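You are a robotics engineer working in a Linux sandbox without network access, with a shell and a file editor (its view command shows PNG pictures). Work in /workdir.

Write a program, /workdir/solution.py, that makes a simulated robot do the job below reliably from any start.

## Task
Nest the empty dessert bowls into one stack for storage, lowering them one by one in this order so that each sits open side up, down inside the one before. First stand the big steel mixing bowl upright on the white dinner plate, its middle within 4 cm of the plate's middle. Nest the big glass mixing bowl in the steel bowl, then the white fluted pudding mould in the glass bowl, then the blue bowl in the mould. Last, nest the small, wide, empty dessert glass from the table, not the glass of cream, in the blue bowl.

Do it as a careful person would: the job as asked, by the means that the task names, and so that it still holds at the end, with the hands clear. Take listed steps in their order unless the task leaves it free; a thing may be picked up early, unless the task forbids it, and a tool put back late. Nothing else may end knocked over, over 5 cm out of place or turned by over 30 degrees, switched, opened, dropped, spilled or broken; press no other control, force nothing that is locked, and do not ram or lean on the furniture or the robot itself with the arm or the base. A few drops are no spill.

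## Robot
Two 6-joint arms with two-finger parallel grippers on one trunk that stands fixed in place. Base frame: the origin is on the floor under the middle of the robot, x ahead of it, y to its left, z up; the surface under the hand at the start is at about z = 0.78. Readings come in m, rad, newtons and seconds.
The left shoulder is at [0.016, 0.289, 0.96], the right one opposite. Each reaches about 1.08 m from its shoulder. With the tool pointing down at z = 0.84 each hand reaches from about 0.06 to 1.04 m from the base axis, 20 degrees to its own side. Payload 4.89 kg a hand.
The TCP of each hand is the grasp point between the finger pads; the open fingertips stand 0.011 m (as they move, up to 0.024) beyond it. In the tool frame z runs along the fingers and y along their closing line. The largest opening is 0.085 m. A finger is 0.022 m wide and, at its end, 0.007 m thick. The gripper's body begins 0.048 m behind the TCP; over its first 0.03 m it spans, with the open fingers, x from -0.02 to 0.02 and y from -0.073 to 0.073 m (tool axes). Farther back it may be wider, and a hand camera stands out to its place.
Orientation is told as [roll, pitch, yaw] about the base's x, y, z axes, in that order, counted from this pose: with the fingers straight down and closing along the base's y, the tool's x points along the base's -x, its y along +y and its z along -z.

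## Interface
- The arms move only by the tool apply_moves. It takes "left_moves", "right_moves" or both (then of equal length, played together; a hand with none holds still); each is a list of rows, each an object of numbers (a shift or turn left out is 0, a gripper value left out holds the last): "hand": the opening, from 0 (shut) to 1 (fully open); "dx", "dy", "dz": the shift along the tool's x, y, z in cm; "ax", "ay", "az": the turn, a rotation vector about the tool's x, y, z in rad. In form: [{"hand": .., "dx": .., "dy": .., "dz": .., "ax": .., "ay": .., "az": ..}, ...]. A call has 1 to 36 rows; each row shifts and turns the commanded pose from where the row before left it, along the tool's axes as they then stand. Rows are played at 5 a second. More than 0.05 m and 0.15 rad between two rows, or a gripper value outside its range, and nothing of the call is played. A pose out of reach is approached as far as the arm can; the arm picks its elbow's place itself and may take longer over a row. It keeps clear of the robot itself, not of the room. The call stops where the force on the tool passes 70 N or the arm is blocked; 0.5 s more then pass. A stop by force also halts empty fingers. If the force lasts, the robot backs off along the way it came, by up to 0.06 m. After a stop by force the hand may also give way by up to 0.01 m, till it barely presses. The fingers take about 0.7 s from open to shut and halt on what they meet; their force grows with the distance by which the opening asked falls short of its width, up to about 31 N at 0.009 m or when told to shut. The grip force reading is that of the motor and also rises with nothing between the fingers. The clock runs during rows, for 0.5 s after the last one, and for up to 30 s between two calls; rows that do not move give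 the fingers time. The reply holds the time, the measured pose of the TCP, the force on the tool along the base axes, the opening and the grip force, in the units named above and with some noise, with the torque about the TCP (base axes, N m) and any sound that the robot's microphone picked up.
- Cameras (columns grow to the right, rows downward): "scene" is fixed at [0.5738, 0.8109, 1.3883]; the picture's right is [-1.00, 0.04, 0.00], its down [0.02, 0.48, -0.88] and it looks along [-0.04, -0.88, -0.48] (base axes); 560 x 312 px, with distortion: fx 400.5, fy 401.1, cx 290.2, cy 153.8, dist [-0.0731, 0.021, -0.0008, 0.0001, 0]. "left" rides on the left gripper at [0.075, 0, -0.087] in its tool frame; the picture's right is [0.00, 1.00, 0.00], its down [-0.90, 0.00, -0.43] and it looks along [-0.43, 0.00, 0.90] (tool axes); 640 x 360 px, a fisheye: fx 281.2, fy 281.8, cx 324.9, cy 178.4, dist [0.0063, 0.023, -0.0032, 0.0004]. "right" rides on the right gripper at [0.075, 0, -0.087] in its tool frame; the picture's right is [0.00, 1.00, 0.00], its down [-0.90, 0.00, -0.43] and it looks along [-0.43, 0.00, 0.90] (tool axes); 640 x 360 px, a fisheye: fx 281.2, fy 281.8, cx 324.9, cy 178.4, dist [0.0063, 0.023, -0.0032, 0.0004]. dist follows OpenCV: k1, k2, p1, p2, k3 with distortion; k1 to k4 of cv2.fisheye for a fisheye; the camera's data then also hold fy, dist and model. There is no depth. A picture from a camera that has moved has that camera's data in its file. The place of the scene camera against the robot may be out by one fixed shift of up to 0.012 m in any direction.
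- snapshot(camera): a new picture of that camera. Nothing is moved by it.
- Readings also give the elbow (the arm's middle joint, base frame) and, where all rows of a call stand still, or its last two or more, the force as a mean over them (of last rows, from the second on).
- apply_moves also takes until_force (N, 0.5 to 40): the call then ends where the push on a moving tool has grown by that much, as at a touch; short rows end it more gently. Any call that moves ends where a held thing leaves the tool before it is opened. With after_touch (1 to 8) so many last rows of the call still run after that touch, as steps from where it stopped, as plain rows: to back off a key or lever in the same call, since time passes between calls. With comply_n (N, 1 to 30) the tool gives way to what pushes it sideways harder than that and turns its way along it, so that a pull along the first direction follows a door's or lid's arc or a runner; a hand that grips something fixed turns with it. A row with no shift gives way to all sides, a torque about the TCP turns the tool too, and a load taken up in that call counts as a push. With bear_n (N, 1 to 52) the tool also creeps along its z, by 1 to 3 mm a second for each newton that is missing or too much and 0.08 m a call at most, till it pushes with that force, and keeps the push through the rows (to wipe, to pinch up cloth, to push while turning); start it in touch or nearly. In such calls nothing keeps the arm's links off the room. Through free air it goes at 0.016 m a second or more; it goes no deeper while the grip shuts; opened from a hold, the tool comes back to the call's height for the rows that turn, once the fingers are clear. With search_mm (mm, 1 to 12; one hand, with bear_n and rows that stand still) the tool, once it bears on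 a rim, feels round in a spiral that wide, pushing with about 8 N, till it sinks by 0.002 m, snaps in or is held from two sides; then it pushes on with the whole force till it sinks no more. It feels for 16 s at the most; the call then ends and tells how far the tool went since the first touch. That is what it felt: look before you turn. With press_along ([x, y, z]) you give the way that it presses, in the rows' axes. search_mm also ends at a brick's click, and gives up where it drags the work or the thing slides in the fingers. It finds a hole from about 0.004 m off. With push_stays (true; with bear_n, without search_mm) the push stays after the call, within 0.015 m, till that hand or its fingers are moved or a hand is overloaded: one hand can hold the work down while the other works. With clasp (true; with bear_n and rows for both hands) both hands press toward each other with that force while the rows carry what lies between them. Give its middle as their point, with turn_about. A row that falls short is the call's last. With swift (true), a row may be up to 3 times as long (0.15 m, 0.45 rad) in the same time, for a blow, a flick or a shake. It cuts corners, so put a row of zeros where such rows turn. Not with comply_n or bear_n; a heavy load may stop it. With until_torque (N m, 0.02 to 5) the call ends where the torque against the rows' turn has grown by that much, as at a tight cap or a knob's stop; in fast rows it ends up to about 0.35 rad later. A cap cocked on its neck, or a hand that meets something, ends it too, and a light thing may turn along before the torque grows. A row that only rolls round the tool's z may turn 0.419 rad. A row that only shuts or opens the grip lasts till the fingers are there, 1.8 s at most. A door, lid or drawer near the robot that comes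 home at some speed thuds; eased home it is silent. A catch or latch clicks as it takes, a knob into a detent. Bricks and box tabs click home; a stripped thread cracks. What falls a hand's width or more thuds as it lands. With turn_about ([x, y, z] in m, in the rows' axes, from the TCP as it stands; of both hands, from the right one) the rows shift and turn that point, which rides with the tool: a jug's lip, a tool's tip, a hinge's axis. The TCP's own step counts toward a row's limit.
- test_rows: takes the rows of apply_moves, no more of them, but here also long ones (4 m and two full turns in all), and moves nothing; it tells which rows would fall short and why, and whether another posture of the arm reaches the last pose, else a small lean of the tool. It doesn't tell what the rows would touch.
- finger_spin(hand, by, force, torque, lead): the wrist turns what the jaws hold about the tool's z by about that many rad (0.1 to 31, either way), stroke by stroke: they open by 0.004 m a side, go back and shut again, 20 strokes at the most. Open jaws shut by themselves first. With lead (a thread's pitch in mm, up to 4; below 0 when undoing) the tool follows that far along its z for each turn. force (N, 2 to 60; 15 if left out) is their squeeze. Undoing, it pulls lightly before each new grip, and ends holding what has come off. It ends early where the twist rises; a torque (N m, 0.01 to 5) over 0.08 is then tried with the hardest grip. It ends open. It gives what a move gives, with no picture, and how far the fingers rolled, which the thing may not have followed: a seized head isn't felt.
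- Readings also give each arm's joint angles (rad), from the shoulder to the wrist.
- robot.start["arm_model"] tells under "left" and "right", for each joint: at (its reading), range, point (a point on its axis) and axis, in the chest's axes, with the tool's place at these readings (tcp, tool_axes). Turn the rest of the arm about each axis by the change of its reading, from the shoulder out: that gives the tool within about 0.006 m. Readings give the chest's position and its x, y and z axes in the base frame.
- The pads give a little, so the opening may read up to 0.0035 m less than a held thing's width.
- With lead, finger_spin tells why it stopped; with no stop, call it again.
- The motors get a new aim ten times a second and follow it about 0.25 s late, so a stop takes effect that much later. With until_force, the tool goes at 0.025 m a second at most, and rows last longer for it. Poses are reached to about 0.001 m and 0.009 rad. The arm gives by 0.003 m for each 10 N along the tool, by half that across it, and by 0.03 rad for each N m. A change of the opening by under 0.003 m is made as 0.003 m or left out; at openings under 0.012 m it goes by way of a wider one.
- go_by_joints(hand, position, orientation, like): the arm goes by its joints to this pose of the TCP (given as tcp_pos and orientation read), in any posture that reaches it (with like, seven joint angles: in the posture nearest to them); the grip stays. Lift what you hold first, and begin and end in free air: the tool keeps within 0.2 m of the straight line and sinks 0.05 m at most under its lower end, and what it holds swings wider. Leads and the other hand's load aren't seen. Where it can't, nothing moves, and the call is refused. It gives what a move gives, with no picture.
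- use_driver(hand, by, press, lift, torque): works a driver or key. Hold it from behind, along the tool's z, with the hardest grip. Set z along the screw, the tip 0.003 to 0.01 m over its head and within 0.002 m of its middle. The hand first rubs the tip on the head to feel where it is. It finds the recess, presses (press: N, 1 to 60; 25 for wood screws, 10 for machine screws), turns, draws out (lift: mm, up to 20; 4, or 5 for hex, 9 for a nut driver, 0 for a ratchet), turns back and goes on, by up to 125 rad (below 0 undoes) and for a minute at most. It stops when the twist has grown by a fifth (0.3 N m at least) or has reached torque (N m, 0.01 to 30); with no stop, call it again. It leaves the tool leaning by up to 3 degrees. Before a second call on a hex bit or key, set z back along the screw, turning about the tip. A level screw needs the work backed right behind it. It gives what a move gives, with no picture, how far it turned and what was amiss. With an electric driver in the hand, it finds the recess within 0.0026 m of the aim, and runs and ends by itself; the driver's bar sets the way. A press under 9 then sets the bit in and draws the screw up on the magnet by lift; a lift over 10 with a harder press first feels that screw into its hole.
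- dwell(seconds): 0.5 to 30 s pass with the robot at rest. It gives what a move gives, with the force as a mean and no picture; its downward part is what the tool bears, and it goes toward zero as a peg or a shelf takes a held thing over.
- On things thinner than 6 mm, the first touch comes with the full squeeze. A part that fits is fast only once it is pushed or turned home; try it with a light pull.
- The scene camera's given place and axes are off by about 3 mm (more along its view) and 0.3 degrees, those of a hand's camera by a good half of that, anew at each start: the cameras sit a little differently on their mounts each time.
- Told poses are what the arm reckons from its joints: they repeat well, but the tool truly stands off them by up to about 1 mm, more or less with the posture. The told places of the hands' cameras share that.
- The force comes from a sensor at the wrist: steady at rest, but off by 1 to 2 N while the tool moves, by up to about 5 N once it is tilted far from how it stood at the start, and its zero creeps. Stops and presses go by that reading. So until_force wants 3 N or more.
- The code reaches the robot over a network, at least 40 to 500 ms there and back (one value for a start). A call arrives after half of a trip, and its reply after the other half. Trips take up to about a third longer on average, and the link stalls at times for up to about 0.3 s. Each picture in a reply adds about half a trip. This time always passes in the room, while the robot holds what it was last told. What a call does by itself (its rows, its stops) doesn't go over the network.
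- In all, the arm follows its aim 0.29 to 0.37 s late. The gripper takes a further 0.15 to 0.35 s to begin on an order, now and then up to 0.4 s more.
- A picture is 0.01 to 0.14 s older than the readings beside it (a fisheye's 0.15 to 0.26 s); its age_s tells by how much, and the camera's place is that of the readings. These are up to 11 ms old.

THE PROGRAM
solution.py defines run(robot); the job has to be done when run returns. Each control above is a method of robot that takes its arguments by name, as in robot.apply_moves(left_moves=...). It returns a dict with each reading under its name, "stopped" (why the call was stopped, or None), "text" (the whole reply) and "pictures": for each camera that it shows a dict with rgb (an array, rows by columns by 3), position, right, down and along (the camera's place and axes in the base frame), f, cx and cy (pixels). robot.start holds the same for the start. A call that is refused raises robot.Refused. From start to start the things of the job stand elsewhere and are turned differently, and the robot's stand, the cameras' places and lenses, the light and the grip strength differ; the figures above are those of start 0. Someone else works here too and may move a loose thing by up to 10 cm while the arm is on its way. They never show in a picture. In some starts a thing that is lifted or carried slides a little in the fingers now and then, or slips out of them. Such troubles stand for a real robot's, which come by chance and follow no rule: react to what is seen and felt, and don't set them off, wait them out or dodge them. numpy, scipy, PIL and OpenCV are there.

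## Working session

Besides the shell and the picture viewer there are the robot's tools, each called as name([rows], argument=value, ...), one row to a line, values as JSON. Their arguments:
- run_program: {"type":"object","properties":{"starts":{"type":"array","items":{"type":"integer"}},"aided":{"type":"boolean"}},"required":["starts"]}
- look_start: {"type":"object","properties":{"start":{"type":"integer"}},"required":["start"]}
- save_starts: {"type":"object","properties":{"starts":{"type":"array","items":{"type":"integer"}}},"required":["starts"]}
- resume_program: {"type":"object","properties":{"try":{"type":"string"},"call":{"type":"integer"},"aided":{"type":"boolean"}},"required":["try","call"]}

Start 0 reads:
time_s: 0.0
left_tcp_pos: [0.5487, 0.1147, 1.1409]
left_orientation: [0.0, 0.0, 0.0]
left_contact_force: [0.0, 0.0, 0.0]
left_moment: [0.0, 0.0, 0.0]
left_gripper_width: 0.0853
left_finger_force: 0.0
left_joint angles: [0.323, 0.161, 0.0, 1.4, 1.562, 1.571, 0.323]
left_elbow: [0.1232, 0.392, 1.379]
right_tcp_pos: [0.4757, -0.2961, 1.2101]
right_orientation: [0.0, 0.002, 0.002]
right_contact_force: [0.0, 0.0, 0.0]
right_moment: [0.0, 0.0, 0.0]
right_gripper_width: 0.0853
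right_finger_force: 0.1
right_joint angles: [-0.024, -0.171, 0.0, 1.553, 1.381, 1.571, -0.026]
right_elbow: [-0.0121, -0.411, 1.3791]
chest position: [-0.0001, 0.0001, 0.96]
chest axes: [[1.0, 0.0, 0.0], [0.0, 1.0, 0.0], [0.0, 0.0, 1.0]]
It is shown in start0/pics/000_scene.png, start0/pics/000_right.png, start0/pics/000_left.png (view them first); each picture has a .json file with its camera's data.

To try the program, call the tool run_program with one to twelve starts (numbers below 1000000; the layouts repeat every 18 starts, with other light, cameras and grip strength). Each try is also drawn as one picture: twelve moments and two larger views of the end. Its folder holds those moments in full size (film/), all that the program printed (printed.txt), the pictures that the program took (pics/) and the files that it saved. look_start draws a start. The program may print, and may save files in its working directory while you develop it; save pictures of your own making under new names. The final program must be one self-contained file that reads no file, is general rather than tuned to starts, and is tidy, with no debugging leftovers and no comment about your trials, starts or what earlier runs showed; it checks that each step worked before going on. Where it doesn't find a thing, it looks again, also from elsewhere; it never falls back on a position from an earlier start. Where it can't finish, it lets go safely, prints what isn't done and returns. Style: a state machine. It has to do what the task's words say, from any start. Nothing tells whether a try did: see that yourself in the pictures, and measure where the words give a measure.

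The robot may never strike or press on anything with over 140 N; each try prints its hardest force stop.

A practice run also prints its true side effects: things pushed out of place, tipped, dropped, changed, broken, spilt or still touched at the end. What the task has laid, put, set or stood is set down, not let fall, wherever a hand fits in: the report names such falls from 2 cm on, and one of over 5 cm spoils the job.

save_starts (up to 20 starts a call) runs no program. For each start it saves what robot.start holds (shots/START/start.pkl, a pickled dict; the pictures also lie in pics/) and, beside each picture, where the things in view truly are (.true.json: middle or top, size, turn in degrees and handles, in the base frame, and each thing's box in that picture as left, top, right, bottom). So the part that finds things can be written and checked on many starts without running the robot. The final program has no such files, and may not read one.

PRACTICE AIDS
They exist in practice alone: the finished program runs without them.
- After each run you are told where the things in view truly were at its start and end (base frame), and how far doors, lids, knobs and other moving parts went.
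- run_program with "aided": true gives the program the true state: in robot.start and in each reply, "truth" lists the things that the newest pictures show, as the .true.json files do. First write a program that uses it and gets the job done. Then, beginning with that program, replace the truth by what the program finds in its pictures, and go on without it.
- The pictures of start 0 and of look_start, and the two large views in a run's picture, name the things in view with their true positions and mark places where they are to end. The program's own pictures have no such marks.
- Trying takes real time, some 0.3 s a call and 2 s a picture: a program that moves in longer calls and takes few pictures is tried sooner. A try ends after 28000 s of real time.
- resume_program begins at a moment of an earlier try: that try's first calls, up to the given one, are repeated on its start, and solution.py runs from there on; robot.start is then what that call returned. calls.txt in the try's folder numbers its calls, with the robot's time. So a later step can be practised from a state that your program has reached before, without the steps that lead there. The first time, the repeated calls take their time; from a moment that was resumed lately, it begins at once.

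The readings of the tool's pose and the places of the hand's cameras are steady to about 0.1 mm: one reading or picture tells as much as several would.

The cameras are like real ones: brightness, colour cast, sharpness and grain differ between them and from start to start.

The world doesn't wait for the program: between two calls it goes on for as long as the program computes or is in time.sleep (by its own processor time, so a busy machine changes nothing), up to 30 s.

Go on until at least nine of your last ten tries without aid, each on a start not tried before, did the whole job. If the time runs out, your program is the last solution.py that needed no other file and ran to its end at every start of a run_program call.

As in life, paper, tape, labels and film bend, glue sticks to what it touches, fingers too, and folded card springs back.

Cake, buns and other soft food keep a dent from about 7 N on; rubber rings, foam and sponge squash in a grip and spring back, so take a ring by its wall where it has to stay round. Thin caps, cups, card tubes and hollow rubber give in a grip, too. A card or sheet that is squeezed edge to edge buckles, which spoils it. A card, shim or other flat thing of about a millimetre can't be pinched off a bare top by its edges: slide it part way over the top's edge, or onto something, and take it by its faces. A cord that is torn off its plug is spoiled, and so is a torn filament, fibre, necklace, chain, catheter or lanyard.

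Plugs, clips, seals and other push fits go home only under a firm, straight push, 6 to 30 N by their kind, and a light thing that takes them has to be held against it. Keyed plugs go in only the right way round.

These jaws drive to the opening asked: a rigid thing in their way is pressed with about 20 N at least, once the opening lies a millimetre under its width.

```bash
cd /workdir; ls -laR . | head -50; nproc; free -g; python3 -c "import numpy, scipy, cv2, PIL; print(numpy.__version__, scipy.__version__, cv2.__version__)"; cat start0/pics/*.json
```

```text
.:
total 16
drwxr-xr-x  4 agent agent 4096 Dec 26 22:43 .
drwxr-xr-x 22 root  root  4096 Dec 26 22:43 ..
drwxr-xr-x  2 agent agent 4096 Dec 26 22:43 pics
drwxr-xr-x  3 agent agent 4096 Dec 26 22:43 start0

./pics:
total 8
drwxr-xr-x 2 agent agent 4096 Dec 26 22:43 .
drwxr-xr-x 4 agent agent 4096 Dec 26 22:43 ..

./start0:
total 12
drwxr-xr-x 3 agent agent 4096 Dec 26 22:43 .
drwxr-xr-x 4 agent agent 4096 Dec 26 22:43 ..
drwxr-xr-x 2 agent agent 4096 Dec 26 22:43 pics

./start0/pics:
total 932
drwxr-xr-x 2 agent agent   4096 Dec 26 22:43 .
drwxr-xr-x 3 agent agent   4096 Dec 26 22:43 ..
-rw-r--r-- 1 agent agent    269 Jan  1  1970 000_left.json
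-rw-r--r-- 1 agent agent 328183 Jan  1  1970 000_left.png
-rw-r--r-- 1 agent agent    268 Jan  1  1970 000_right.json
-rw-r--r-- 1 agent agent 306064 Jan  1  1970 000_right.png
-rw-r--r-- 1 agent agent    276 Jan  1  1970 000_scene.json
-rw-r--r-- 1 agent agent 291391 Jan  1  1970 000_scene.png
2
               total        used        free      shared  buff/cache   available
Mem:               3           0           3           0           0           3
Swap:              0           0           0
2.3.5 1.16.1 4.12.0
{"position": [0.472, 0.1147, 1.2283], "right": [-0.0007, 1.0, -0.0009], "down": [0.9026, 0.001, 0.4305], "along": [0.4305, -0.0006, -0.9026], "f": 281.2, "cx": 324.9, "cy": 178.4, "fy": 281.8, "dist": [0.0063, 0.023, -0.0032, 0.0004], "model": "fisheye", "age_s": 0.22}{"position": [0.401, -0.2963, 1.2964], "right": [-0.0021, 1.0, -0.001], "down": [0.9034, 0.0024, 0.4289], "along": [0.4289, -0.0, -0.9034], "f": 281.2, "cx": 324.9, "cy": 178.4, "fy": 281.8, "dist": [0.0063, 0.023, -0.0032, 0.0004], "model": "fisheye", "age_s": 0.185}{"position": [0.5738, 0.8109, 1.3883], "right": [-0.9992, 0.0403, 0.0], "down": [0.0192, 0.4753, -0.8796], "along": [-0.0355, -0.8789, -0.4757], "f": 400.5, "cx": 290.2, "cy": 153.8, "fy": 401.1, "dist": [-0.0731, 0.021, -0.0008, 0.0001, 0], "model": "radial", "age_s": 0.116}
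```

View /workdir/start0/pics/000_scene.png

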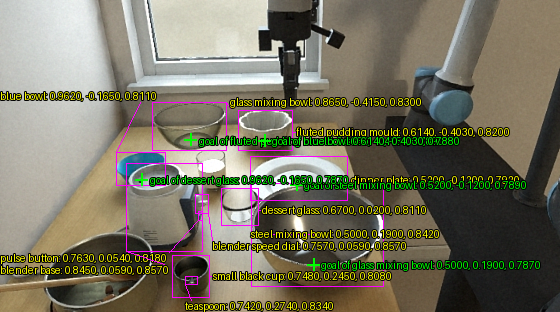

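View /workdir/start0/pics/000_left.png

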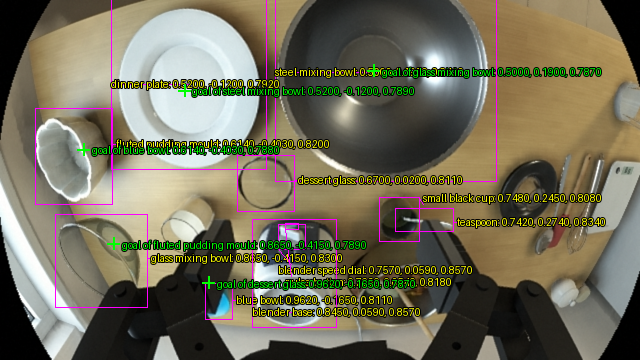

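View /workdir/start0/pics/000_right.png

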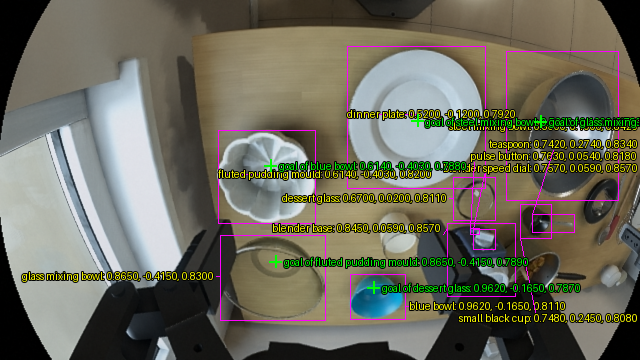

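save_starts(starts=[0,1,2,3,4,5,6,7,8,9,10,11,12,13,14,15,16,17])

```text
shots/0: start.pkl, pics/000_scene.true.json, pics/000_right.true.json, pics/000_left.true.json
shots/1: start.pkl, pics/000_scene.true.json, pics/000_right.true.json, pics/000_left.true.json
shots/2: start.pkl, pics/000_scene.true.json, pics/000_right.true.json, pics/000_left.true.json
shots/3: start.pkl, pics/000_scene.true.json, pics/000_right.true.json, pics/000_left.true.json
shots/4: start.pkl, pics/000_scene.true.json, pics/000_right.true.json, pics/000_left.true.json
shots/5: start.pkl, pics/000_scene.true.json, pics/000_right.true.json, pics/000_left.true.json
shots/6: start.pkl, pics/000_scene.true.json, pics/000_right.true.json, pics/000_left.true.json
shots/7: start.pkl, pics/000_scene.true.json, pics/000_right.true.json, pics/000_left.true.json
shots/8: start.pkl, pics/000_scene.true.json, pics/000_right.true.json, pics/000_left.true.json
shots/9: start.pkl, pics/000_scene.true.json, pics/000_right.true.json, pics/000_left.true.json
shots/10: start.pkl, pics/000_scene.true.json, pics/000_right.true.json, pics/000_left.true.json
shots/11: start.pkl, pics/000_scene.true.json, pics/000_right.true.json, pics/000_left.true.json
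shots/12: start.pkl, pics/000_scene.true.json, pics/000_right.true.json, pics/000_left.true.json
shots/13: start.pkl, pics/000_scene.true.json, pics/000_right.true.json, pics/000_left.true.json
shots/14: start.pkl, pics/000_scene.true.json, pics/000_right.true.json, pics/000_left.true.json
shots/15: start.pkl, pics/000_scene.true.json, pics/000_right.true.json, pics/000_left.true.json
shots/16: start.pkl, pics/000_scene.true.json, pics/000_right.true.json, pics/000_left.true.json
shots/17: start.pkl, pics/000_scene.true.json, pics/000_right.true.json, pics/000_left.true.json
```

```bash
cd /workdir; ls -R shots/0; cat shots/0/pics/000_scene.true.json; echo; python3 -c "
import pickle
d=pickle.load(open('shots/0/start.pkl','rb'))
for k,v in d.items():
    if k=='pictures':
        for c,p in v.items(): print(c,{a:(b if a!='rgb' else b.shape) for a,b in p.items()})
    else: print(k,v)
"
```

```text
shots/0:
pics
start.pkl

shots/0/pics:
000_left.json
000_left.png
000_left.true.json
000_right.json
000_right.png
000_right.true.json
000_scene.json
000_scene.png
000_scene.true.json
{"time_s": 0.0, "things": [{"name": "steel mixing bowl", "centre": [0.5, 0.19, 0.842], "size": [0.26, 0.256, 0.125], "yaw": -90.0, "tilt": 0, "foot_top_z": [0.78, 0.905], "box": [251, 183, 383, 286]}, {"name": "dinner plate", "centre": [0.52, -0.12, 0.792], "size": [0.27, 0.266, 0.025], "yaw": -90.0, "tilt": 0, "foot_top_z": [0.78, 0.805], "box": [250, 156, 347, 200]}, {"name": "glass mixing bowl", "centre": [0.865, -0.415, 0.83], "size": [0.23, 0.23, 0.101], "yaw": -166.0, "tilt": 0, "foot_top_z": [0.78, 0.881], "box": [152, 102, 226, 150]}, {"name": "steel bowl", "top": [0.5, 0.19, 0.784], "size": [0.089, 0.089], "yaw": -90.0}, {"name": "fluted pudding mould", "centre": [0.614, -0.403, 0.82], "size":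 [0.18, 0.18, 0.08], "yaw": 174.0, "tilt": 0, "foot_top_z": [0.78, 0.86], "box": [238, 110, 292, 150]}, {"name": "glass bowl", "top": [0.865, -0.415, 0.786], "size": [0.102, 0.102], "yaw": -166.0}, {"name": "blue bowl", "centre": [0.962, -0.165, 0.811], "size": [0.134, 0.132, 0.061], "yaw": -27.0, "tilt": 0, "foot_top_z": [0.78, 0.841], "box": [116, 152, 165, 185]}, {"name": "mould", "top": [0.614, -0.403, 0.785], "size": [0.094, 0.094], "yaw": 174.0}, {"name": "dessert glass", "centre": [0.67, 0.02, 0.811], "size": [0.09, 0.088, 0.063], "yaw": -90.0, "tilt": 0, "foot_top_z": [0.78, 0.843], "box": [221, 188, 258, 225]}, {"name": "blender speed dial", "centre": [0.757, 0.059, 0.857], "handles": [[0.749, 0.059, 0.857]], "moves": "turns", "axis": [1.0, 0.0, 0.0], "pivot": [0.765, 0.059, 0.857], "now": 0.0, "shut_open": [0.0, 135.0], "box": [195, 194, 208, 213]}, {"name": "pulse button", "centre": [0.763, 0.054, 0.818], "handles": [[0.76, 0.054, 0.818]], "moves": "slides", "axis": [1.0, 0.0, 0.0], "now": -0.0, "shut_open": [0.0, 0.003], "box": [198, 211, 202, 220]}, {"name": "teaspoon", "centre": [0.742, 0.274, 0.834], "size": [0.14, 0.029, 0.014], "yaw": -75.0, "tilt": 45, "foot_top_z": [0.778, 0.889], "handles": [[0.738, 0.287, 0.847]], "box": [185, 276, 197, 284]}, {"name": "small black cup", "centre": [0.748, 0.245, 0.808], "size": [0.069, 0.069, 0.056], "yaw": -90.0, "tilt": 0, "foot_top_z": [0.78, 0.836], "box": [172, 255, 209, 297]}, {"name": "blender base", "centre": [0.845, 0.059, 0.857], "size": [0.156, 0.16, 0.155], "yaw": -90.0, "tilt": 0, "foot_top_z": [0.78, 0.935], "box": [126, 163, 202, 251]}]}
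stopped None
text time_s: 0.0
left_tcp_pos: [0.5487, 0.1147, 1.1409]
left_orientation: [0.0, 0.0, 0.0]
left_contact_force: [0.0, 0.0, 0.0]
left_moment: [0.0, 0.0, 0.0]
left_gripper_width: 0.0853
left_finger_force: 0.0
left_joint angles: [0.323, 0.161, 0.0, 1.4, 1.562, 1.571, 0.323]
left_elbow: [0.1232, 0.392, 1.379]
right_tcp_pos: [0.4757, -0.2961, 1.2101]
right_orientation: [0.0, 0.002, 0.002]
right_contact_force: [0.0, 0.0, 0.0]
right_moment: [0.0, 0.0, 0.0]
right_gripper_width: 0.0853
right_finger_force: 0.1
right_joint angles: [-0.024, -0.171, 0.0, 1.553, 1.381, 1.571, -0.026]
right_elbow: [-0.0121, -0.411, 1.3791]
chest position: [-0.0001, 0.0001, 0.96]
chest axes: [[1.0, 0.0, 0.0], [0.0, 1.0, 0.0], [0.0, 0.0, 1.0]]
time_s 0.0
left_tcp_pos [0.5487, 0.1147, 1.1409]
left_orientation [0.0, 0.0, 0.0]
left_contact_force [0.0, 0.0, 0.0]
left_moment [0.0, 0.0, 0.0]
left_gripper_width 0.0853
left_finger_force 0.0
left_joint angles [0.323, 0.161, 0.0, 1.4, 1.562, 1.571, 0.323]
left_elbow [0.1232, 0.392, 1.379]
right_tcp_pos [0.4757, -0.2961, 1.2101]
right_orientation [0.0, 0.002, 0.002]
right_contact_force [0.0, 0.0, 0.0]
right_moment [0.0, 0.0, 0.0]
right_gripper_width 0.0853
right_finger_force 0.1
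right_joint angles [-0.024, -0.171, 0.0, 1.553, 1.381, 1.571, -0.026]
right_elbow [-0.0121, -0.411, 1.3791]
chest position [-0.0001, 0.0001, 0.96]
chest axes [[1.0, 0.0, 0.0], [0.0, 1.0, 0.0], [0.0, 0.0, 1.0]]
scene {'position': array([0.5738, 0.8109, 1.3883]), 'right': array([-0.9992,  0.0403,  0.    ]), 'down': array([ 0.0192,  0.4753, -0.8796]), 'along': array([-0.0355, -0.8789, -0.4757]), 'f': 400.5, 'cx': 290.2, 'cy': 153.8, 'fy': 401.1, 'dist': array([-0.0731,  0.021 , -0.0008,  0.0001,  0.    ]), 'model': 'radial', 'age_s': 0.116, 'rgb': (312, 560, 3)}
right {'position': array([ 0.401 , -0.2963,  1.2964]), 'right': array([-0.0021,  1.    , -0.001 ]), 'down': array([0.9034, 0.0024, 0.4289]), 'along': array([ 0.4289, -0.    , -0.9034]), 'f': 281.2, 'cx': 324.9, 'cy': 178.4, 'fy': 281.8, 'dist': array([ 0.0063,  0.023 , -0.0032,  0.0004]), 'model': 'fisheye', 'age_s': 0.185, 'rgb': (360, 640, 3)}
left {'position': array([0.472 , 0.1147, 1.2283]), 'right': array([-7.e-04,  1.e+00, -9.e-04]), 'down': array([0.9026, 0.001 , 0.4305]), 'along': array([ 4.305e-01, -6.000e-04, -9.026e-01]), 'f': 281.2, 'cx': 324.9, 'cy': 178.4, 'fy': 281.8, 'dist': array([ 0.0063,  0.023 , -0.0032,  0.0004]), 'model': 'fisheye', 'age_s': 0.22, 'rgb': (360, 640, 3)}
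arm_model {'left': {'at': [0.32323, 0.16127, 0.0, 1.40063, 1.56207, 1.57062, 0.32341], 'range': [[-2.96706, 2.96706], [-1.65806, 1.95477], [0.0, 0.0], [0.03491, 2.86234], [-1.15192, 4.76475], [-2.96706, 2.96706], [-3.05433, 3.05433]], 'point': [[0.06, 0.42, 0.0], [0.0162, 0.2891, 0.0], [0.0162, 0.2891, 0.0], [0.1225, 0.3917, 0.4195], [0.4942, 0.2672, 0.423], [0.4539, 0.1468, 0.423], [0.5487, 0.115, 0.323]], 'axis': [[0.0, 0.0, -1.0], [0.3176, 0.9482, 0.0], [0.0, 0.0, 0.0], [0.3176, 0.9482, 0.0], [-0.3176, -0.9482, 0.0], [0.9482, -0.3176, 0.0001], [0.0, 0.0002, 1.0]], 'slides': [False, False, False, False, False, False, False], 'tcp': [0.5487, 0.1149, 0.1809], 'tool_axes': [[-1.0, -0.0002, 0.0], [-0.0002, 1.0, -0.0002], [0.0, -0.0002, -1.0]]}, 'right': {'at': [-0.02391, -0.17034, 0.0, 1.55264, 1.38056, 1.57097, -0.02548], 'range': [[-2.96706, 2.96706], [-1.65806, 1.95477], [0.0, 0.0], [0.03491, 2.86234], [-1.15192, 4.76475], [-2.96706, 2.96706], [-3.05433, 3.05433]], 'point': [[0.06, -0.42, 0.0], [0.0633, -0.282, 0.0], [0.0633, -0.282, 0.0], [-0.0119, -0.4113, 0.4188], [0.3731, -0.4205, 0.4923], [0.3761, -0.2935, 0.4923], [0.4759, -0.2959, 0.3922]], 'axis': [[0.0, 0.0, 1.0], [0.0239, 0.9997, 0.0], [0.0, 0.0, 0.0], [0.0239, 0.9997, 0.0], [-0.0239, -0.9997, 0.0], [-0.9997, 0.0239, 0.0016], [-0.0016, -0.0002, -1.0]], 'slides': [False, False, False, False, False, False, False], 'tcp': [0.4757, -0.2959, 0.2501], 'tool_axes': [[-1.0, -0.0016, 0.0016], [-0.0016, 1.0, -0.0002], [-0.0016, -0.0002, -1.0]]}}
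```

```bash
cd /workdir; cat > dump.py <<'E'
import json,pickle,sys,numpy as np
for s in range(18):
    d=pickle.load(open(f'shots/{s}/start.pkl','rb'))
    T={}
    for c in ['scene','left','right']:
        for t in json.load(open(f'shots/{s}/pics/000_{c}.true.json'))['things']:
            T.setdefault(t['name'],t)
    print('==',s,'L',d['left_tcp_pos'],d['left_orientation'],'R',d['right_tcp_pos'],d['right_orientation'],'chest',d['chest position'],'scene',d['scene']['position'],d['scene']['along'])
    for n,t in T.items():
        if 'foot_top_z' in t: print('   ',n,t['centre'],t['size'],t['yaw'],t['foot_top_z'])
E
python3 dump.py
python3 -c "
import cv2,numpy as np
for k in range(2):
  ims=[cv2.imread(f'shots/{s}/pics/000_scene.png') for s in range(9*k,9*k+9)]
  cv2.imwrite(f'/tmp/m{k}.png',np.vstack([np.hstack(ims[i*3:i*3+3]) for i in range(3)]))
"
```

```text
Traceback (most recent call last):
  File "/workdir/dump.py", line 8, in <module>
    print('==',s,'L',d['left_tcp_pos'],d['left_orientation'],'R',d['right_tcp_pos'],d['right_orientation'],'chest',d['chest position'],'scene',d['scene']['position'],d['scene']['along'])
                                                                                                                                               ~^^^^^^^^^
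KeyError: 'scene'
```

View /tmp/m0.png

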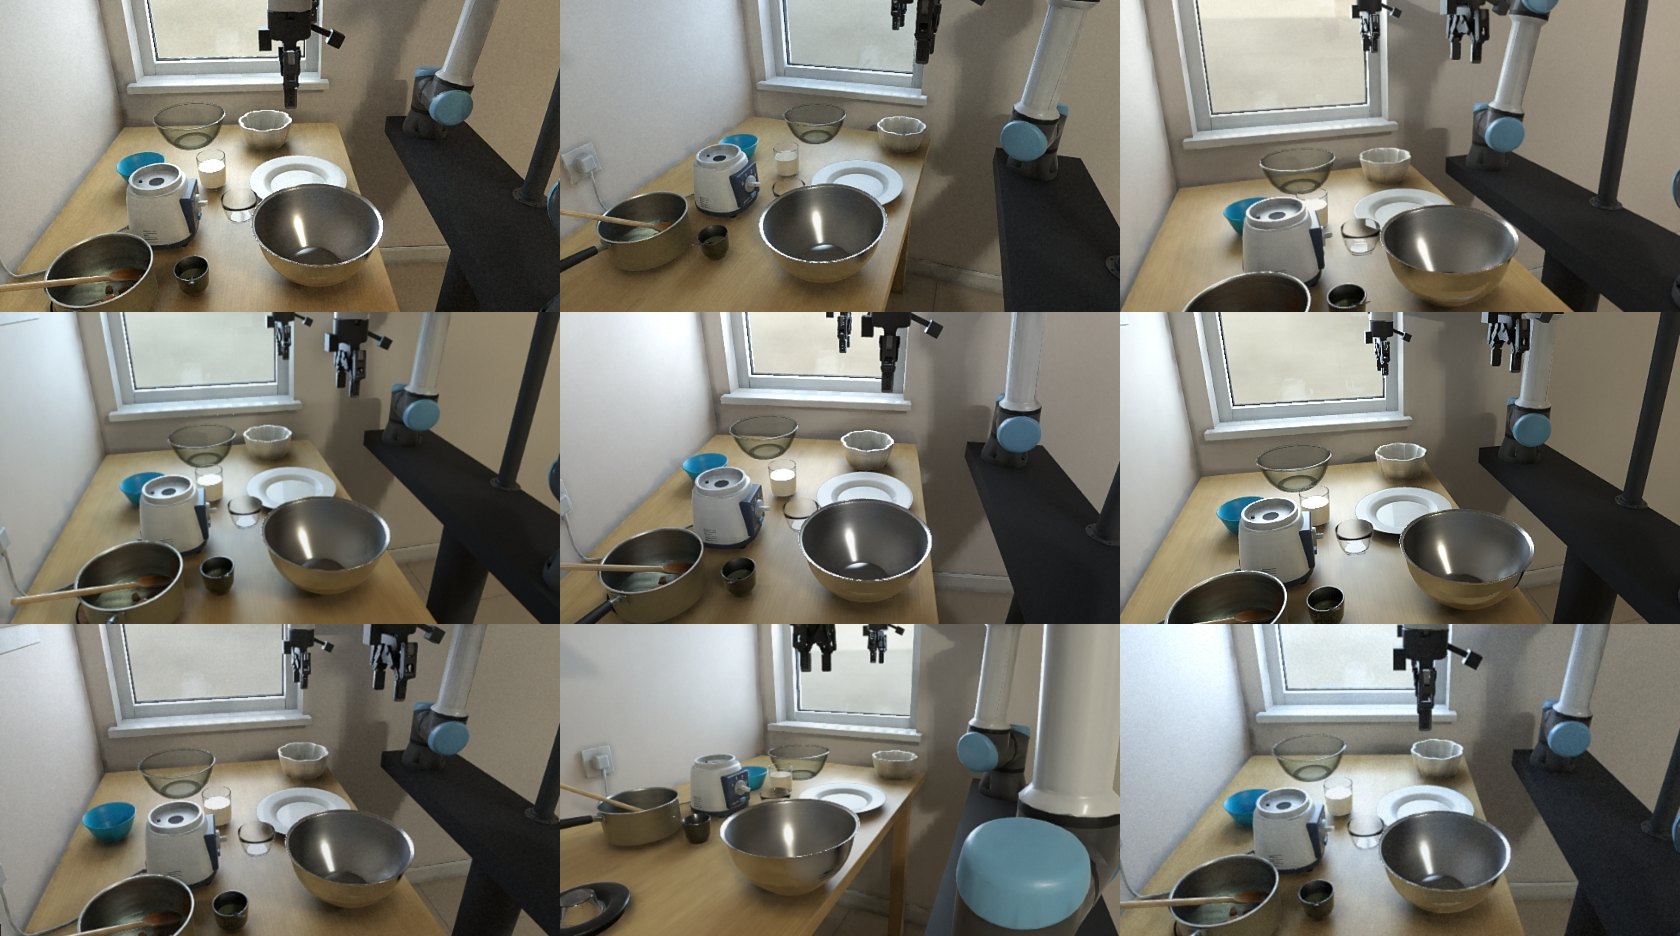

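View /tmp/m1.png

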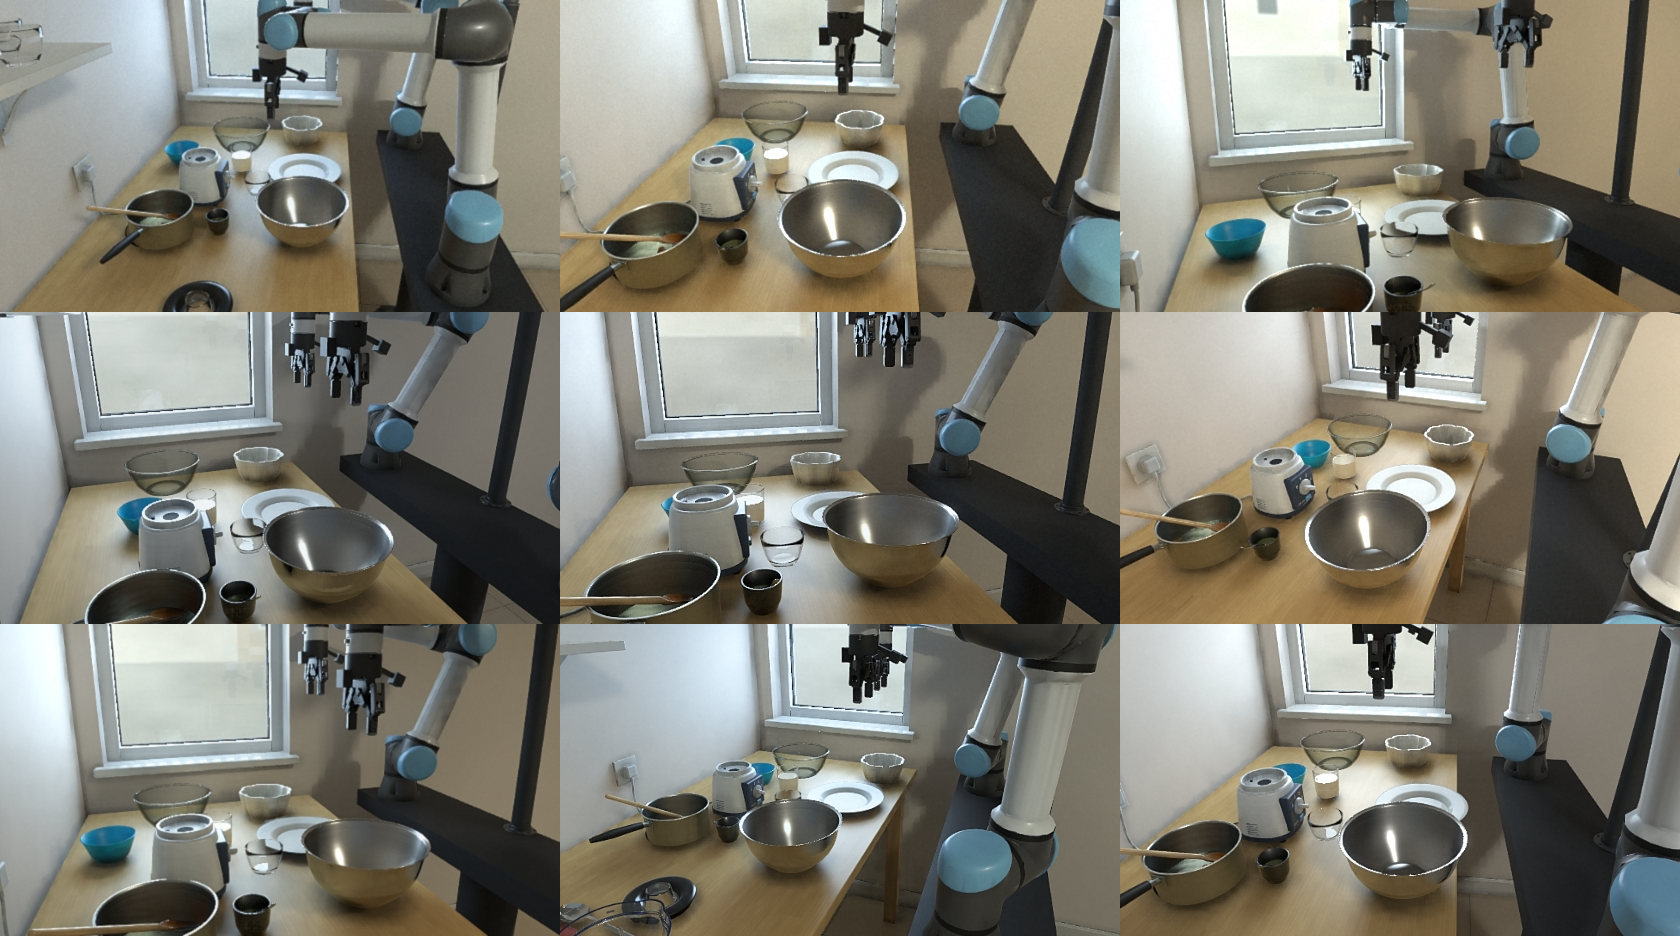

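```bash
cd /workdir; sed -i "s/d\['scene'\]/d['pictures']['scene']/g" dump.py; python3 dump.py | grep -v -e teaspoon; python3 -c "
import cv2,numpy as np
for c in ['left','right']:
  ims=[cv2.imread(f'shots/{s}/pics/000_{c}.png') for s in range(0,9)]
  cv2.imwrite(f'/tmp/m{c}.png',np.vstack([np.hstack(ims[i*3:i*3+3]) for i in range(3)]))
"
```

```text
== 0 L [0.5487, 0.1147, 1.1409] [0.0, 0.0, 0.0] R [0.4757, -0.2961, 1.2101] [0.0, 0.002, 0.002] chest [-0.0001, 0.0001, 0.96] scene [0.5738 0.8109 1.3883] [-0.0355 -0.8789 -0.4757]
    steel mixing bowl [0.5, 0.19, 0.842] [0.26, 0.256, 0.125] -90.0 [0.78, 0.905]
    dinner plate [0.52, -0.12, 0.792] [0.27, 0.266, 0.025] -90.0 [0.78, 0.805]
    glass mixing bowl [0.865, -0.415, 0.83] [0.23, 0.23, 0.101] -166.0 [0.78, 0.881]
    fluted pudding mould [0.614, -0.403, 0.82] [0.18, 0.18, 0.08] 174.0 [0.78, 0.86]
    blue bowl [0.962, -0.165, 0.811] [0.134, 0.132, 0.061] -27.0 [0.78, 0.841]
    dessert glass [0.67, 0.02, 0.811] [0.09, 0.088, 0.063] -90.0 [0.78, 0.843]
    small black cup [0.748, 0.245, 0.808] [0.069, 0.069, 0.056] -90.0 [0.78, 0.836]
    blender base [0.845, 0.059, 0.857] [0.156, 0.16, 0.155] -90.0 [0.78, 0.935]
== 1 L [0.3878, 0.0116, 1.2225] [0.0, 0.0, 0.0] R [0.5323, -0.4934, 1.2081] [0.0, 0.0, 0.0] chest [-0.0, 0.0001, 0.9601] scene [0.3114 0.6776 1.3377] [ 0.2717 -0.8449 -0.4607]
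    steel mixing bowl [0.55, 0.14, 0.842] [0.26, 0.256, 0.125] -90.0 [0.78, 0.905]
    dinner plate [0.57, -0.17, 0.792] [0.27, 0.266, 0.025] -90.0 [0.78, 0.805]
    glass mixing bowl [0.828, -0.471, 0.83] [0.23, 0.23, 0.101] -160.0 [0.78, 0.881]
    fluted pudding mould [0.503, -0.504, 0.82] [0.18, 0.18, 0.08] -167.0 [0.78, 0.86]
    blue bowl [1.016, -0.235, 0.811] [0.134, 0.132, 0.061] 172.0 [0.78, 0.841]
    dessert glass [0.72, -0.03, 0.811] [0.09, 0.088, 0.063] -90.0 [0.78, 0.843]
== 2 L [0.3882, 0.0043, 1.219] [0.002, 0.0, -0.002] R [0.4911, -0.3989, 1.2188] [-0.002, -0.002, 0.0] chest [0.0001, 0.0001, 0.96] scene [0.7935 0.7737 1.2751] [-0.3232 -0.896  -0.3044]
    steel mixing bowl [0.493, 0.167, 0.842] [0.26, 0.256, 0.125] 92.0 [0.78, 0.905]
    dinner plate [0.47, -0.17, 0.792] [0.27, 0.266, 0.025] -90.0 [0.78, 0.805]
    glass mixing bowl [0.717, -0.477, 0.83] [0.23, 0.23, 0.101] -15.0 [0.78, 0.881]
    fluted pudding mould [0.429, -0.47, 0.82] [0.18, 0.18, 0.08] -36.0 [0.78, 0.86]
    blue bowl [0.858, -0.223, 0.811] [0.134, 0.132, 0.061] -90.0 [0.78, 0.841]
    dessert glass [0.62, -0.03, 0.811] [0.09, 0.088, 0.063] -90.0 [0.78, 0.843]
== 3 L [0.472, 0.045, 1.1389] [0.0, 0.0, -0.002] R [0.5442, -0.3755, 1.1525] [-0.004, 0.0, 0.0] chest [0.0, -0.0001, 0.9601] scene [0.7694 0.8686 1.3387] [-0.183  -0.8854 -0.4273]
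    steel mixing bowl [0.576, 0.25, 0.842] [0.26, 0.256, 0.125] 110.0 [0.78, 0.905]
    dinner plate [0.57, -0.12, 0.792] [0.27, 0.266, 0.025] -90.0 [0.78, 0.805]
    glass mixing bowl [0.828, -0.42, 0.83] [0.23, 0.23, 0.101] 88.0 [0.78, 0.881]
    fluted pudding mould [0.592, -0.44, 0.82] [0.18, 0.18, 0.08] -98.0 [0.78, 0.86]
    blue bowl [0.996, -0.163, 0.811] [0.134, 0.132, 0.061] -1.0 [0.78, 0.841]
    dessert glass [0.72, 0.02, 0.811] [0.09, 0.088, 0.063] -90.0 [0.78, 0.843]
== 4 L [0.4719, 0.0472, 1.173] [0.0, 0.0, 0.0] R [0.607, -0.3802, 1.1627] [-0.002, 0.0, 0.0] chest [-0.0, -0.0, 0.9599] scene [0.464  0.7919 1.3596] [ 0.0923 -0.8839 -0.4585]
    steel mixing bowl [0.5, 0.19, 0.842] [0.26, 0.256, 0.125] -90.0 [0.78, 0.905]
    dinner plate [0.52, -0.12, 0.792] [0.27, 0.266, 0.025] -90.0 [0.78, 0.805]
    glass mixing bowl [0.894, -0.41, 0.83] [0.23, 0.23, 0.101] 6.0 [0.78, 0.881]
    fluted pudding mould [0.53, -0.375, 0.82] [0.18, 0.18, 0.08] -3.0 [0.78, 0.86]
    blue bowl [1.017, -0.19, 0.811] [0.134, 0.132, 0.061] 2.0 [0.78, 0.841]
    dessert glass [0.67, 0.02, 0.811] [0.09, 0.088, 0.063] -90.0 [0.78, 0.843]
    drinking glass [0.758, -0.141, 0.826] [0.079, 0.079, 0.092] -90.0 [0.78, 0.872]
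== 5 L [0.3845, 0.0524, 1.2158] [0.002, 0.0, 0.0] R [0.5631, -0.4513, 1.1348] [0.0, 0.0, 0.0] chest [0.0002, -0.0001, 0.96] scene [0.7765 0.8393 1.3289] [-0.2137 -0.9002 -0.3795]
    steel mixing bowl [0.52, 0.221, 0.842] [0.26, 0.256, 0.125] 90.0 [0.78, 0.905]
    dinner plate [0.57, -0.12, 0.792] [0.27, 0.266, 0.025] -90.0 [0.78, 0.805]
    glass mixing bowl [0.865, -0.407, 0.83] [0.23, 0.23, 0.101] -100.0 [0.78, 0.881]
    fluted pudding mould [0.511, -0.42, 0.82] [0.18, 0.18, 0.08] -47.0 [0.78, 0.86]
    blue bowl [0.992, -0.151, 0.811] [0.134, 0.132, 0.061] -57.0 [0.78, 0.841]
    dessert glass [0.72, 0.02, 0.811] [0.09, 0.088, 0.063] -90.0 [0.78, 0.843]
== 6 L [0.4682, 0.0741, 1.1961] [0.0, 0.0, 0.0] R [0.536, -0.3747, 1.1201] [0.0, -0.002, 0.0] chest [0.0, 0.0001, 0.96] scene [0.808  0.7558 1.3595] [-0.184  -0.8808 -0.4363]
    steel mixing bowl [0.55, 0.14, 0.842] [0.26, 0.256, 0.125] -90.0 [0.78, 0.905]
    dinner plate [0.57, -0.17, 0.792] [0.27, 0.266, 0.025] -90.0 [0.78, 0.805]
    glass mixing bowl [0.922, -0.41, 0.83] [0.23, 0.23, 0.101] -86.0 [0.78, 0.881]
    fluted pudding mould [0.502, -0.465, 0.82] [0.18, 0.18, 0.08] 18.0 [0.78, 0.86]
    blue bowl [1.089, -0.182, 0.811] [0.134, 0.132, 0.061] -77.0 [0.78, 0.841]
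    dessert glass [0.72, -0.03, 0.811] [0.09, 0.088, 0.063] -90.0 [0.78, 0.843]
    drinking glass [0.808, -0.191, 0.826] [0.079, 0.079, 0.092] -90.0 [0.78, 0.872]
== 7 L [0.4683, 0.0726, 1.1889] [0.0, 0.0, 0.0] R [0.5342, -0.5177, 1.213] [0.002, 0.0, 0.0] chest [-0.0001, -0.0, 0.96] scene [0.0963 0.756  1.187 ] [ 0.3739 -0.8774 -0.3007]
    steel mixing bowl [0.44, 0.243, 0.842] [0.26, 0.256, 0.125] 90.0 [0.78, 0.905]
    dinner plate [0.52, -0.17, 0.792] [0.27, 0.266, 0.025] -90.0 [0.78, 0.805]
    glass mixing bowl [0.798, -0.379, 0.83] [0.23, 0.23, 0.101] -90.0 [0.78, 0.881]
    fluted pudding mould [0.459, -0.527, 0.82] [0.18, 0.18, 0.08] -173.0 [0.78, 0.86]
    blue bowl [0.886, -0.18, 0.811] [0.134, 0.132, 0.061] 94.0 [0.78, 0.841]
    dessert glass [0.67, -0.03, 0.811] [0.09, 0.088, 0.063] -90.0 [0.78, 0.843]
== 8 L [0.5417, 0.1443, 1.1536] [0.0, 0.0, 0.0] R [0.5417, -0.3753, 1.1422] [-0.003, -0.002, 0.0] chest [0.0, 0.0001, 0.9599] scene [0.5837 0.84   1.3711] [-0.021  -0.892  -0.4515]
    steel mixing bowl [0.5, 0.19, 0.842] [0.26, 0.256, 0.125] -90.0 [0.78, 0.905]
    dinner plate [0.52, -0.12, 0.792] [0.27, 0.266, 0.025] -90.0 [0.78, 0.805]
    glass mixing bowl [0.887, -0.389, 0.83] [0.23, 0.23, 0.101] -157.0 [0.78, 0.881]
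    fluted pudding mould [0.464, -0.411, 0.82] [0.18, 0.18, 0.08] -124.0 [0.78, 0.86]
    blue bowl [0.994, -0.102, 0.811] [0.134, 0.132, 0.061] 176.0 [0.78, 0.841]
    dessert glass [0.67, 0.02, 0.811] [0.09, 0.088, 0.063] -90.0 [0.78, 0.843]
    small black cup [0.748, 0.245, 0.808] [0.069, 0.069, 0.056] -90.0 [0.78, 0.836]
    blender base [0.845, 0.059, 0.857] [0.156, 0.16, 0.155] -90.0 [0.78, 0.935]
== 9 L [0.5463, 0.1267, 1.1208] [-0.001, 0.0, 0.0] R [0.5034, -0.3857, 1.2175] [-0.002, 0.0, 0.0] chest [-0.0001, 0.0001, 0.96] scene [0.4001 1.1833 1.4959] [ 0.0937 -0.8952 -0.4358]
    steel mixing bowl [0.454, 0.239, 0.842] [0.26, 0.256, 0.125] -16.0 [0.78, 0.905]
    dinner plate [0.47, -0.12, 0.792] [0.27, 0.266, 0.025] -90.0 [0.78, 0.805]
    glass mixing bowl [0.748, -0.329, 0.83] [0.23, 0.23, 0.101] -90.0 [0.78, 0.881]
    fluted pudding mould [0.503, -0.445, 0.82] [0.18, 0.18, 0.08] -6.0 [0.78, 0.86]
    blue bowl [0.955, -0.184, 0.811] [0.134, 0.132, 0.061] 6.0 [0.78, 0.841]
    dessert glass [0.62, 0.02, 0.811] [0.09, 0.088, 0.063] -90.0 [0.78, 0.843]
    small black cup [0.698, 0.245, 0.808] [0.069, 0.069, 0.056] -90.0 [0.78, 0.836]
    blender base [0.795, 0.059, 0.857] [0.156, 0.16, 0.155] -90.0 [0.78, 0.935]
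    drinking glass [0.708, -0.141, 0.826] [0.079, 0.079, 0.092] -90.0 [0.78, 0.872]
== 10 L [0.4721, 0.0491, 1.124] [-0.002, 0.0, -0.002] R [0.4899, -0.383, 1.1973] [-0.004, 0.0, 0.0] chest [-0.0002, 0.0002, 0.96] scene [0.3822 0.8178 1.3486] [ 0.0919 -0.8815 -0.4631]
    steel mixing bowl [0.461, 0.217, 0.842] [0.26, 0.256, 0.125] 87.0 [0.78, 0.905]
    dinner plate [0.47, -0.12, 0.792] [0.27, 0.266, 0.025] -90.0 [0.78, 0.805]
    glass mixing bowl [0.781, -0.392, 0.83] [0.23, 0.23, 0.101] 1.0 [0.78, 0.881]
    fluted pudding mould [0.473, -0.398, 0.82] [0.18, 0.18, 0.08] 154.0 [0.78, 0.86]
    blue bowl [0.858, -0.173, 0.811] [0.134, 0.132, 0.061] -90.0 [0.78, 0.841]
    dessert glass [0.62, 0.02, 0.811] [0.09, 0.088, 0.063] -90.0 [0.78, 0.843]
    blender base [0.795, 0.059, 0.857] [0.156, 0.16, 0.155] -90.0 [0.78, 0.935]
    drinking glass [0.708, -0.141, 0.826] [0.079, 0.079, 0.092] -90.0 [0.78, 0.872]
    small black cup [0.698, 0.245, 0.808] [0.069, 0.069, 0.056] -90.0 [0.78, 0.836]
== 11 L [0.3849, 0.0484, 1.2186] [0.0, 0.0, 0.0] R [0.622, -0.4497, 1.1526] [0.0, 0.0, 0.0] chest [-0.0001, -0.0001, 0.9601] scene [0.9697 0.801  1.1827] [-0.3777 -0.9025 -0.2069]
    steel mixing bowl [0.5, 0.19, 0.842] [0.26, 0.256, 0.125] -90.0 [0.78, 0.905]
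    dinner plate [0.52, -0.12, 0.792] [0.27, 0.266, 0.025] -90.0 [0.78, 0.805]
    glass mixing bowl [0.852, -0.355, 0.83] [0.23, 0.23, 0.101] -3.0 [0.78, 0.881]
    fluted pudding mould [0.432, -0.415, 0.82] [0.18, 0.18, 0.08] 107.0 [0.78, 0.86]
    blue bowl [1.025, -0.125, 0.811] [0.134, 0.132, 0.061] 113.0 [0.78, 0.841]
    dessert glass [0.67, 0.02, 0.811] [0.09, 0.088, 0.063] -90.0 [0.78, 0.843]
== 12 L [0.4709, 0.0528, 1.1589] [-0.002, 0.0, 0.0] R [0.3883, -0.404, 1.1228] [0.0, -0.002, 0.002] chest [-0.0, -0.0001, 0.9602] scene [0.8711 0.7934 1.3059] [-0.3219 -0.8834 -0.3405]
    steel mixing bowl [0.555, 0.167, 0.842] [0.26, 0.256, 0.125] 175.0 [0.78, 0.905]
    dinner plate [0.52, -0.17, 0.792] [0.27, 0.266, 0.025] -90.0 [0.78, 0.805]
    glass mixing bowl [0.841, -0.486, 0.83] [0.23, 0.23, 0.101] -124.0 [0.78, 0.881]
    fluted pudding mould [0.513, -0.499, 0.82] [0.18, 0.18, 0.08] 24.0 [0.78, 0.86]
    blue bowl [0.908, -0.223, 0.811] [0.134, 0.132, 0.061] -90.0 [0.78, 0.841]
    dessert glass [0.67, -0.03, 0.811] [0.09, 0.088, 0.063] -90.0 [0.78, 0.843]
== 13 L [0.4678, 0.0769, 1.1883] [0.0, 0.0, 0.0] R [0.387, -0.405, 1.2069] [0.0, 0.0, 0.0] chest [0.0002, 0.0, 0.9599] scene [0.7652 0.8096 1.192 ] [-0.2549 -0.9315 -0.2595]
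    steel mixing bowl [0.5, 0.14, 0.842] [0.26, 0.256, 0.125] -90.0 [0.78, 0.905]
    dinner plate [0.52, -0.17, 0.792] [0.27, 0.266, 0.025] -90.0 [0.78, 0.805]
    glass mixing bowl [0.838, -0.476, 0.83] [0.23, 0.23, 0.101] 112.0 [0.78, 0.881]
    fluted pudding mould [0.525, -0.51, 0.82] [0.18, 0.18, 0.08] -125.0 [0.78, 0.86]
    blue bowl [0.908, -0.223, 0.811] [0.134, 0.132, 0.061] -90.0 [0.78, 0.841]
    dessert glass [0.697, 0.043, 0.811] [0.09, 0.088, 0.063] -4.0 [0.78, 0.843]
== 14 L [0.4698, 0.064, 1.1611] [-0.002, 0.0, -0.002] R [0.5172, -0.4011, 1.146] [-0.002, 0.0, 0.003] chest [-0.0, 0.0001, 0.96] scene [0.2183 0.6685 1.3527] [ 0.3026 -0.8141 -0.4957]
    steel mixing bowl [0.5, 0.19, 0.842] [0.26, 0.256, 0.125] -90.0 [0.78, 0.905]
    dinner plate [0.52, -0.12, 0.792] [0.27, 0.266, 0.025] -90.0 [0.78, 0.805]
    glass mixing bowl [0.798, -0.329, 0.83] [0.23, 0.23, 0.101] -90.0 [0.78, 0.881]
    fluted pudding mould [0.48, -0.406, 0.82] [0.18, 0.18, 0.08] 21.0 [0.78, 0.86]
    blue bowl [0.908, -0.173, 0.811] [0.134, 0.132, 0.061] -90.0 [0.78, 0.841]
    dessert glass [0.67, 0.02, 0.811] [0.09, 0.088, 0.063] -90.0 [0.78, 0.843]
== 15 L [0.4717, 0.0516, 1.1236] [0.0, -0.002, 0.0] R [0.4105, -0.382, 1.1846] [0.0, -0.002, -0.002] chest [0.0001, 0.0, 0.9599] scene [0.8672 0.8061 1.2183] [-0.2887 -0.9258 -0.2439]
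    steel mixing bowl [0.5, 0.14, 0.842] [0.26, 0.256, 0.125] -90.0 [0.78, 0.905]
    dinner plate [0.52, -0.17, 0.792] [0.27, 0.266, 0.025] -90.0 [0.78, 0.805]
    glass mixing bowl [0.864, -0.428, 0.83] [0.23, 0.23, 0.101] -87.0 [0.78, 0.881]
    fluted pudding mould [0.565, -0.433, 0.82] [0.18, 0.18, 0.08] 89.0 [0.78, 0.86]
    blue bowl [1.033, -0.219, 0.811] [0.134, 0.132, 0.061] 88.0 [0.78, 0.841]
    dessert glass [0.67, -0.03, 0.811] [0.09, 0.088, 0.063] -90.0 [0.78, 0.843]
    small black cup [0.748, 0.195, 0.808] [0.069, 0.069, 0.056] -90.0 [0.78, 0.836]
== 16 L [0.3842, 0.0548, 1.1981] [0.0, 0.0, 0.0] R [0.4675, -0.396, 1.1605] [0.0, -0.002, 0.0] chest [0.0001, 0.0001, 0.9599] scene [0.0611 1.0424 1.3683] [ 0.3237 -0.876  -0.3575]
    steel mixing bowl [0.514, 0.233, 0.842] [0.26, 0.256, 0.125] 5.0 [0.78, 0.905]
    dinner plate [0.52, -0.17, 0.792] [0.27, 0.266, 0.025] -90.0 [0.78, 0.805]
    glass mixing bowl [0.798, -0.379, 0.83] [0.23, 0.23, 0.101] -90.0 [0.78, 0.881]
    fluted pudding mould [0.464, -0.443, 0.82] [0.18, 0.18, 0.08] 164.0 [0.78, 0.86]
    blue bowl [0.908, -0.223, 0.811] [0.134, 0.132, 0.061] -90.0 [0.78, 0.841]
    dessert glass [0.67, -0.03, 0.811] [0.09, 0.088, 0.063] -90.0 [0.78, 0.843]
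== 17 L [0.4698, 0.0683, 1.1763] [0.001, 0.0, 0.0] R [0.5579, -0.5133, 1.1583] [0.0, 0.0, 0.0] chest [0.0001, 0.0, 0.9601] scene [0.3393 0.7555 1.3092] [ 0.107  -0.8967 -0.4295]
    steel mixing bowl [0.417, 0.165, 0.842] [0.26, 0.256, 0.125] 4.0 [0.78, 0.905]
    dinner plate [0.405, -0.132, 0.792] [0.27, 0.266, 0.025] -173.0 [0.78, 0.805]
    glass mixing bowl [0.764, -0.439, 0.83] [0.23, 0.23, 0.101] 7.0 [0.78, 0.881]
    fluted pudding mould [0.491, -0.499, 0.82] [0.18, 0.18, 0.08] 37.0 [0.78, 0.86]
    blue bowl [0.858, -0.223, 0.811] [0.134, 0.132, 0.061] -90.0 [0.78, 0.841]
    dessert glass [0.637, 0.026, 0.811] [0.09, 0.088, 0.063] -88.0 [0.78, 0.843]
```

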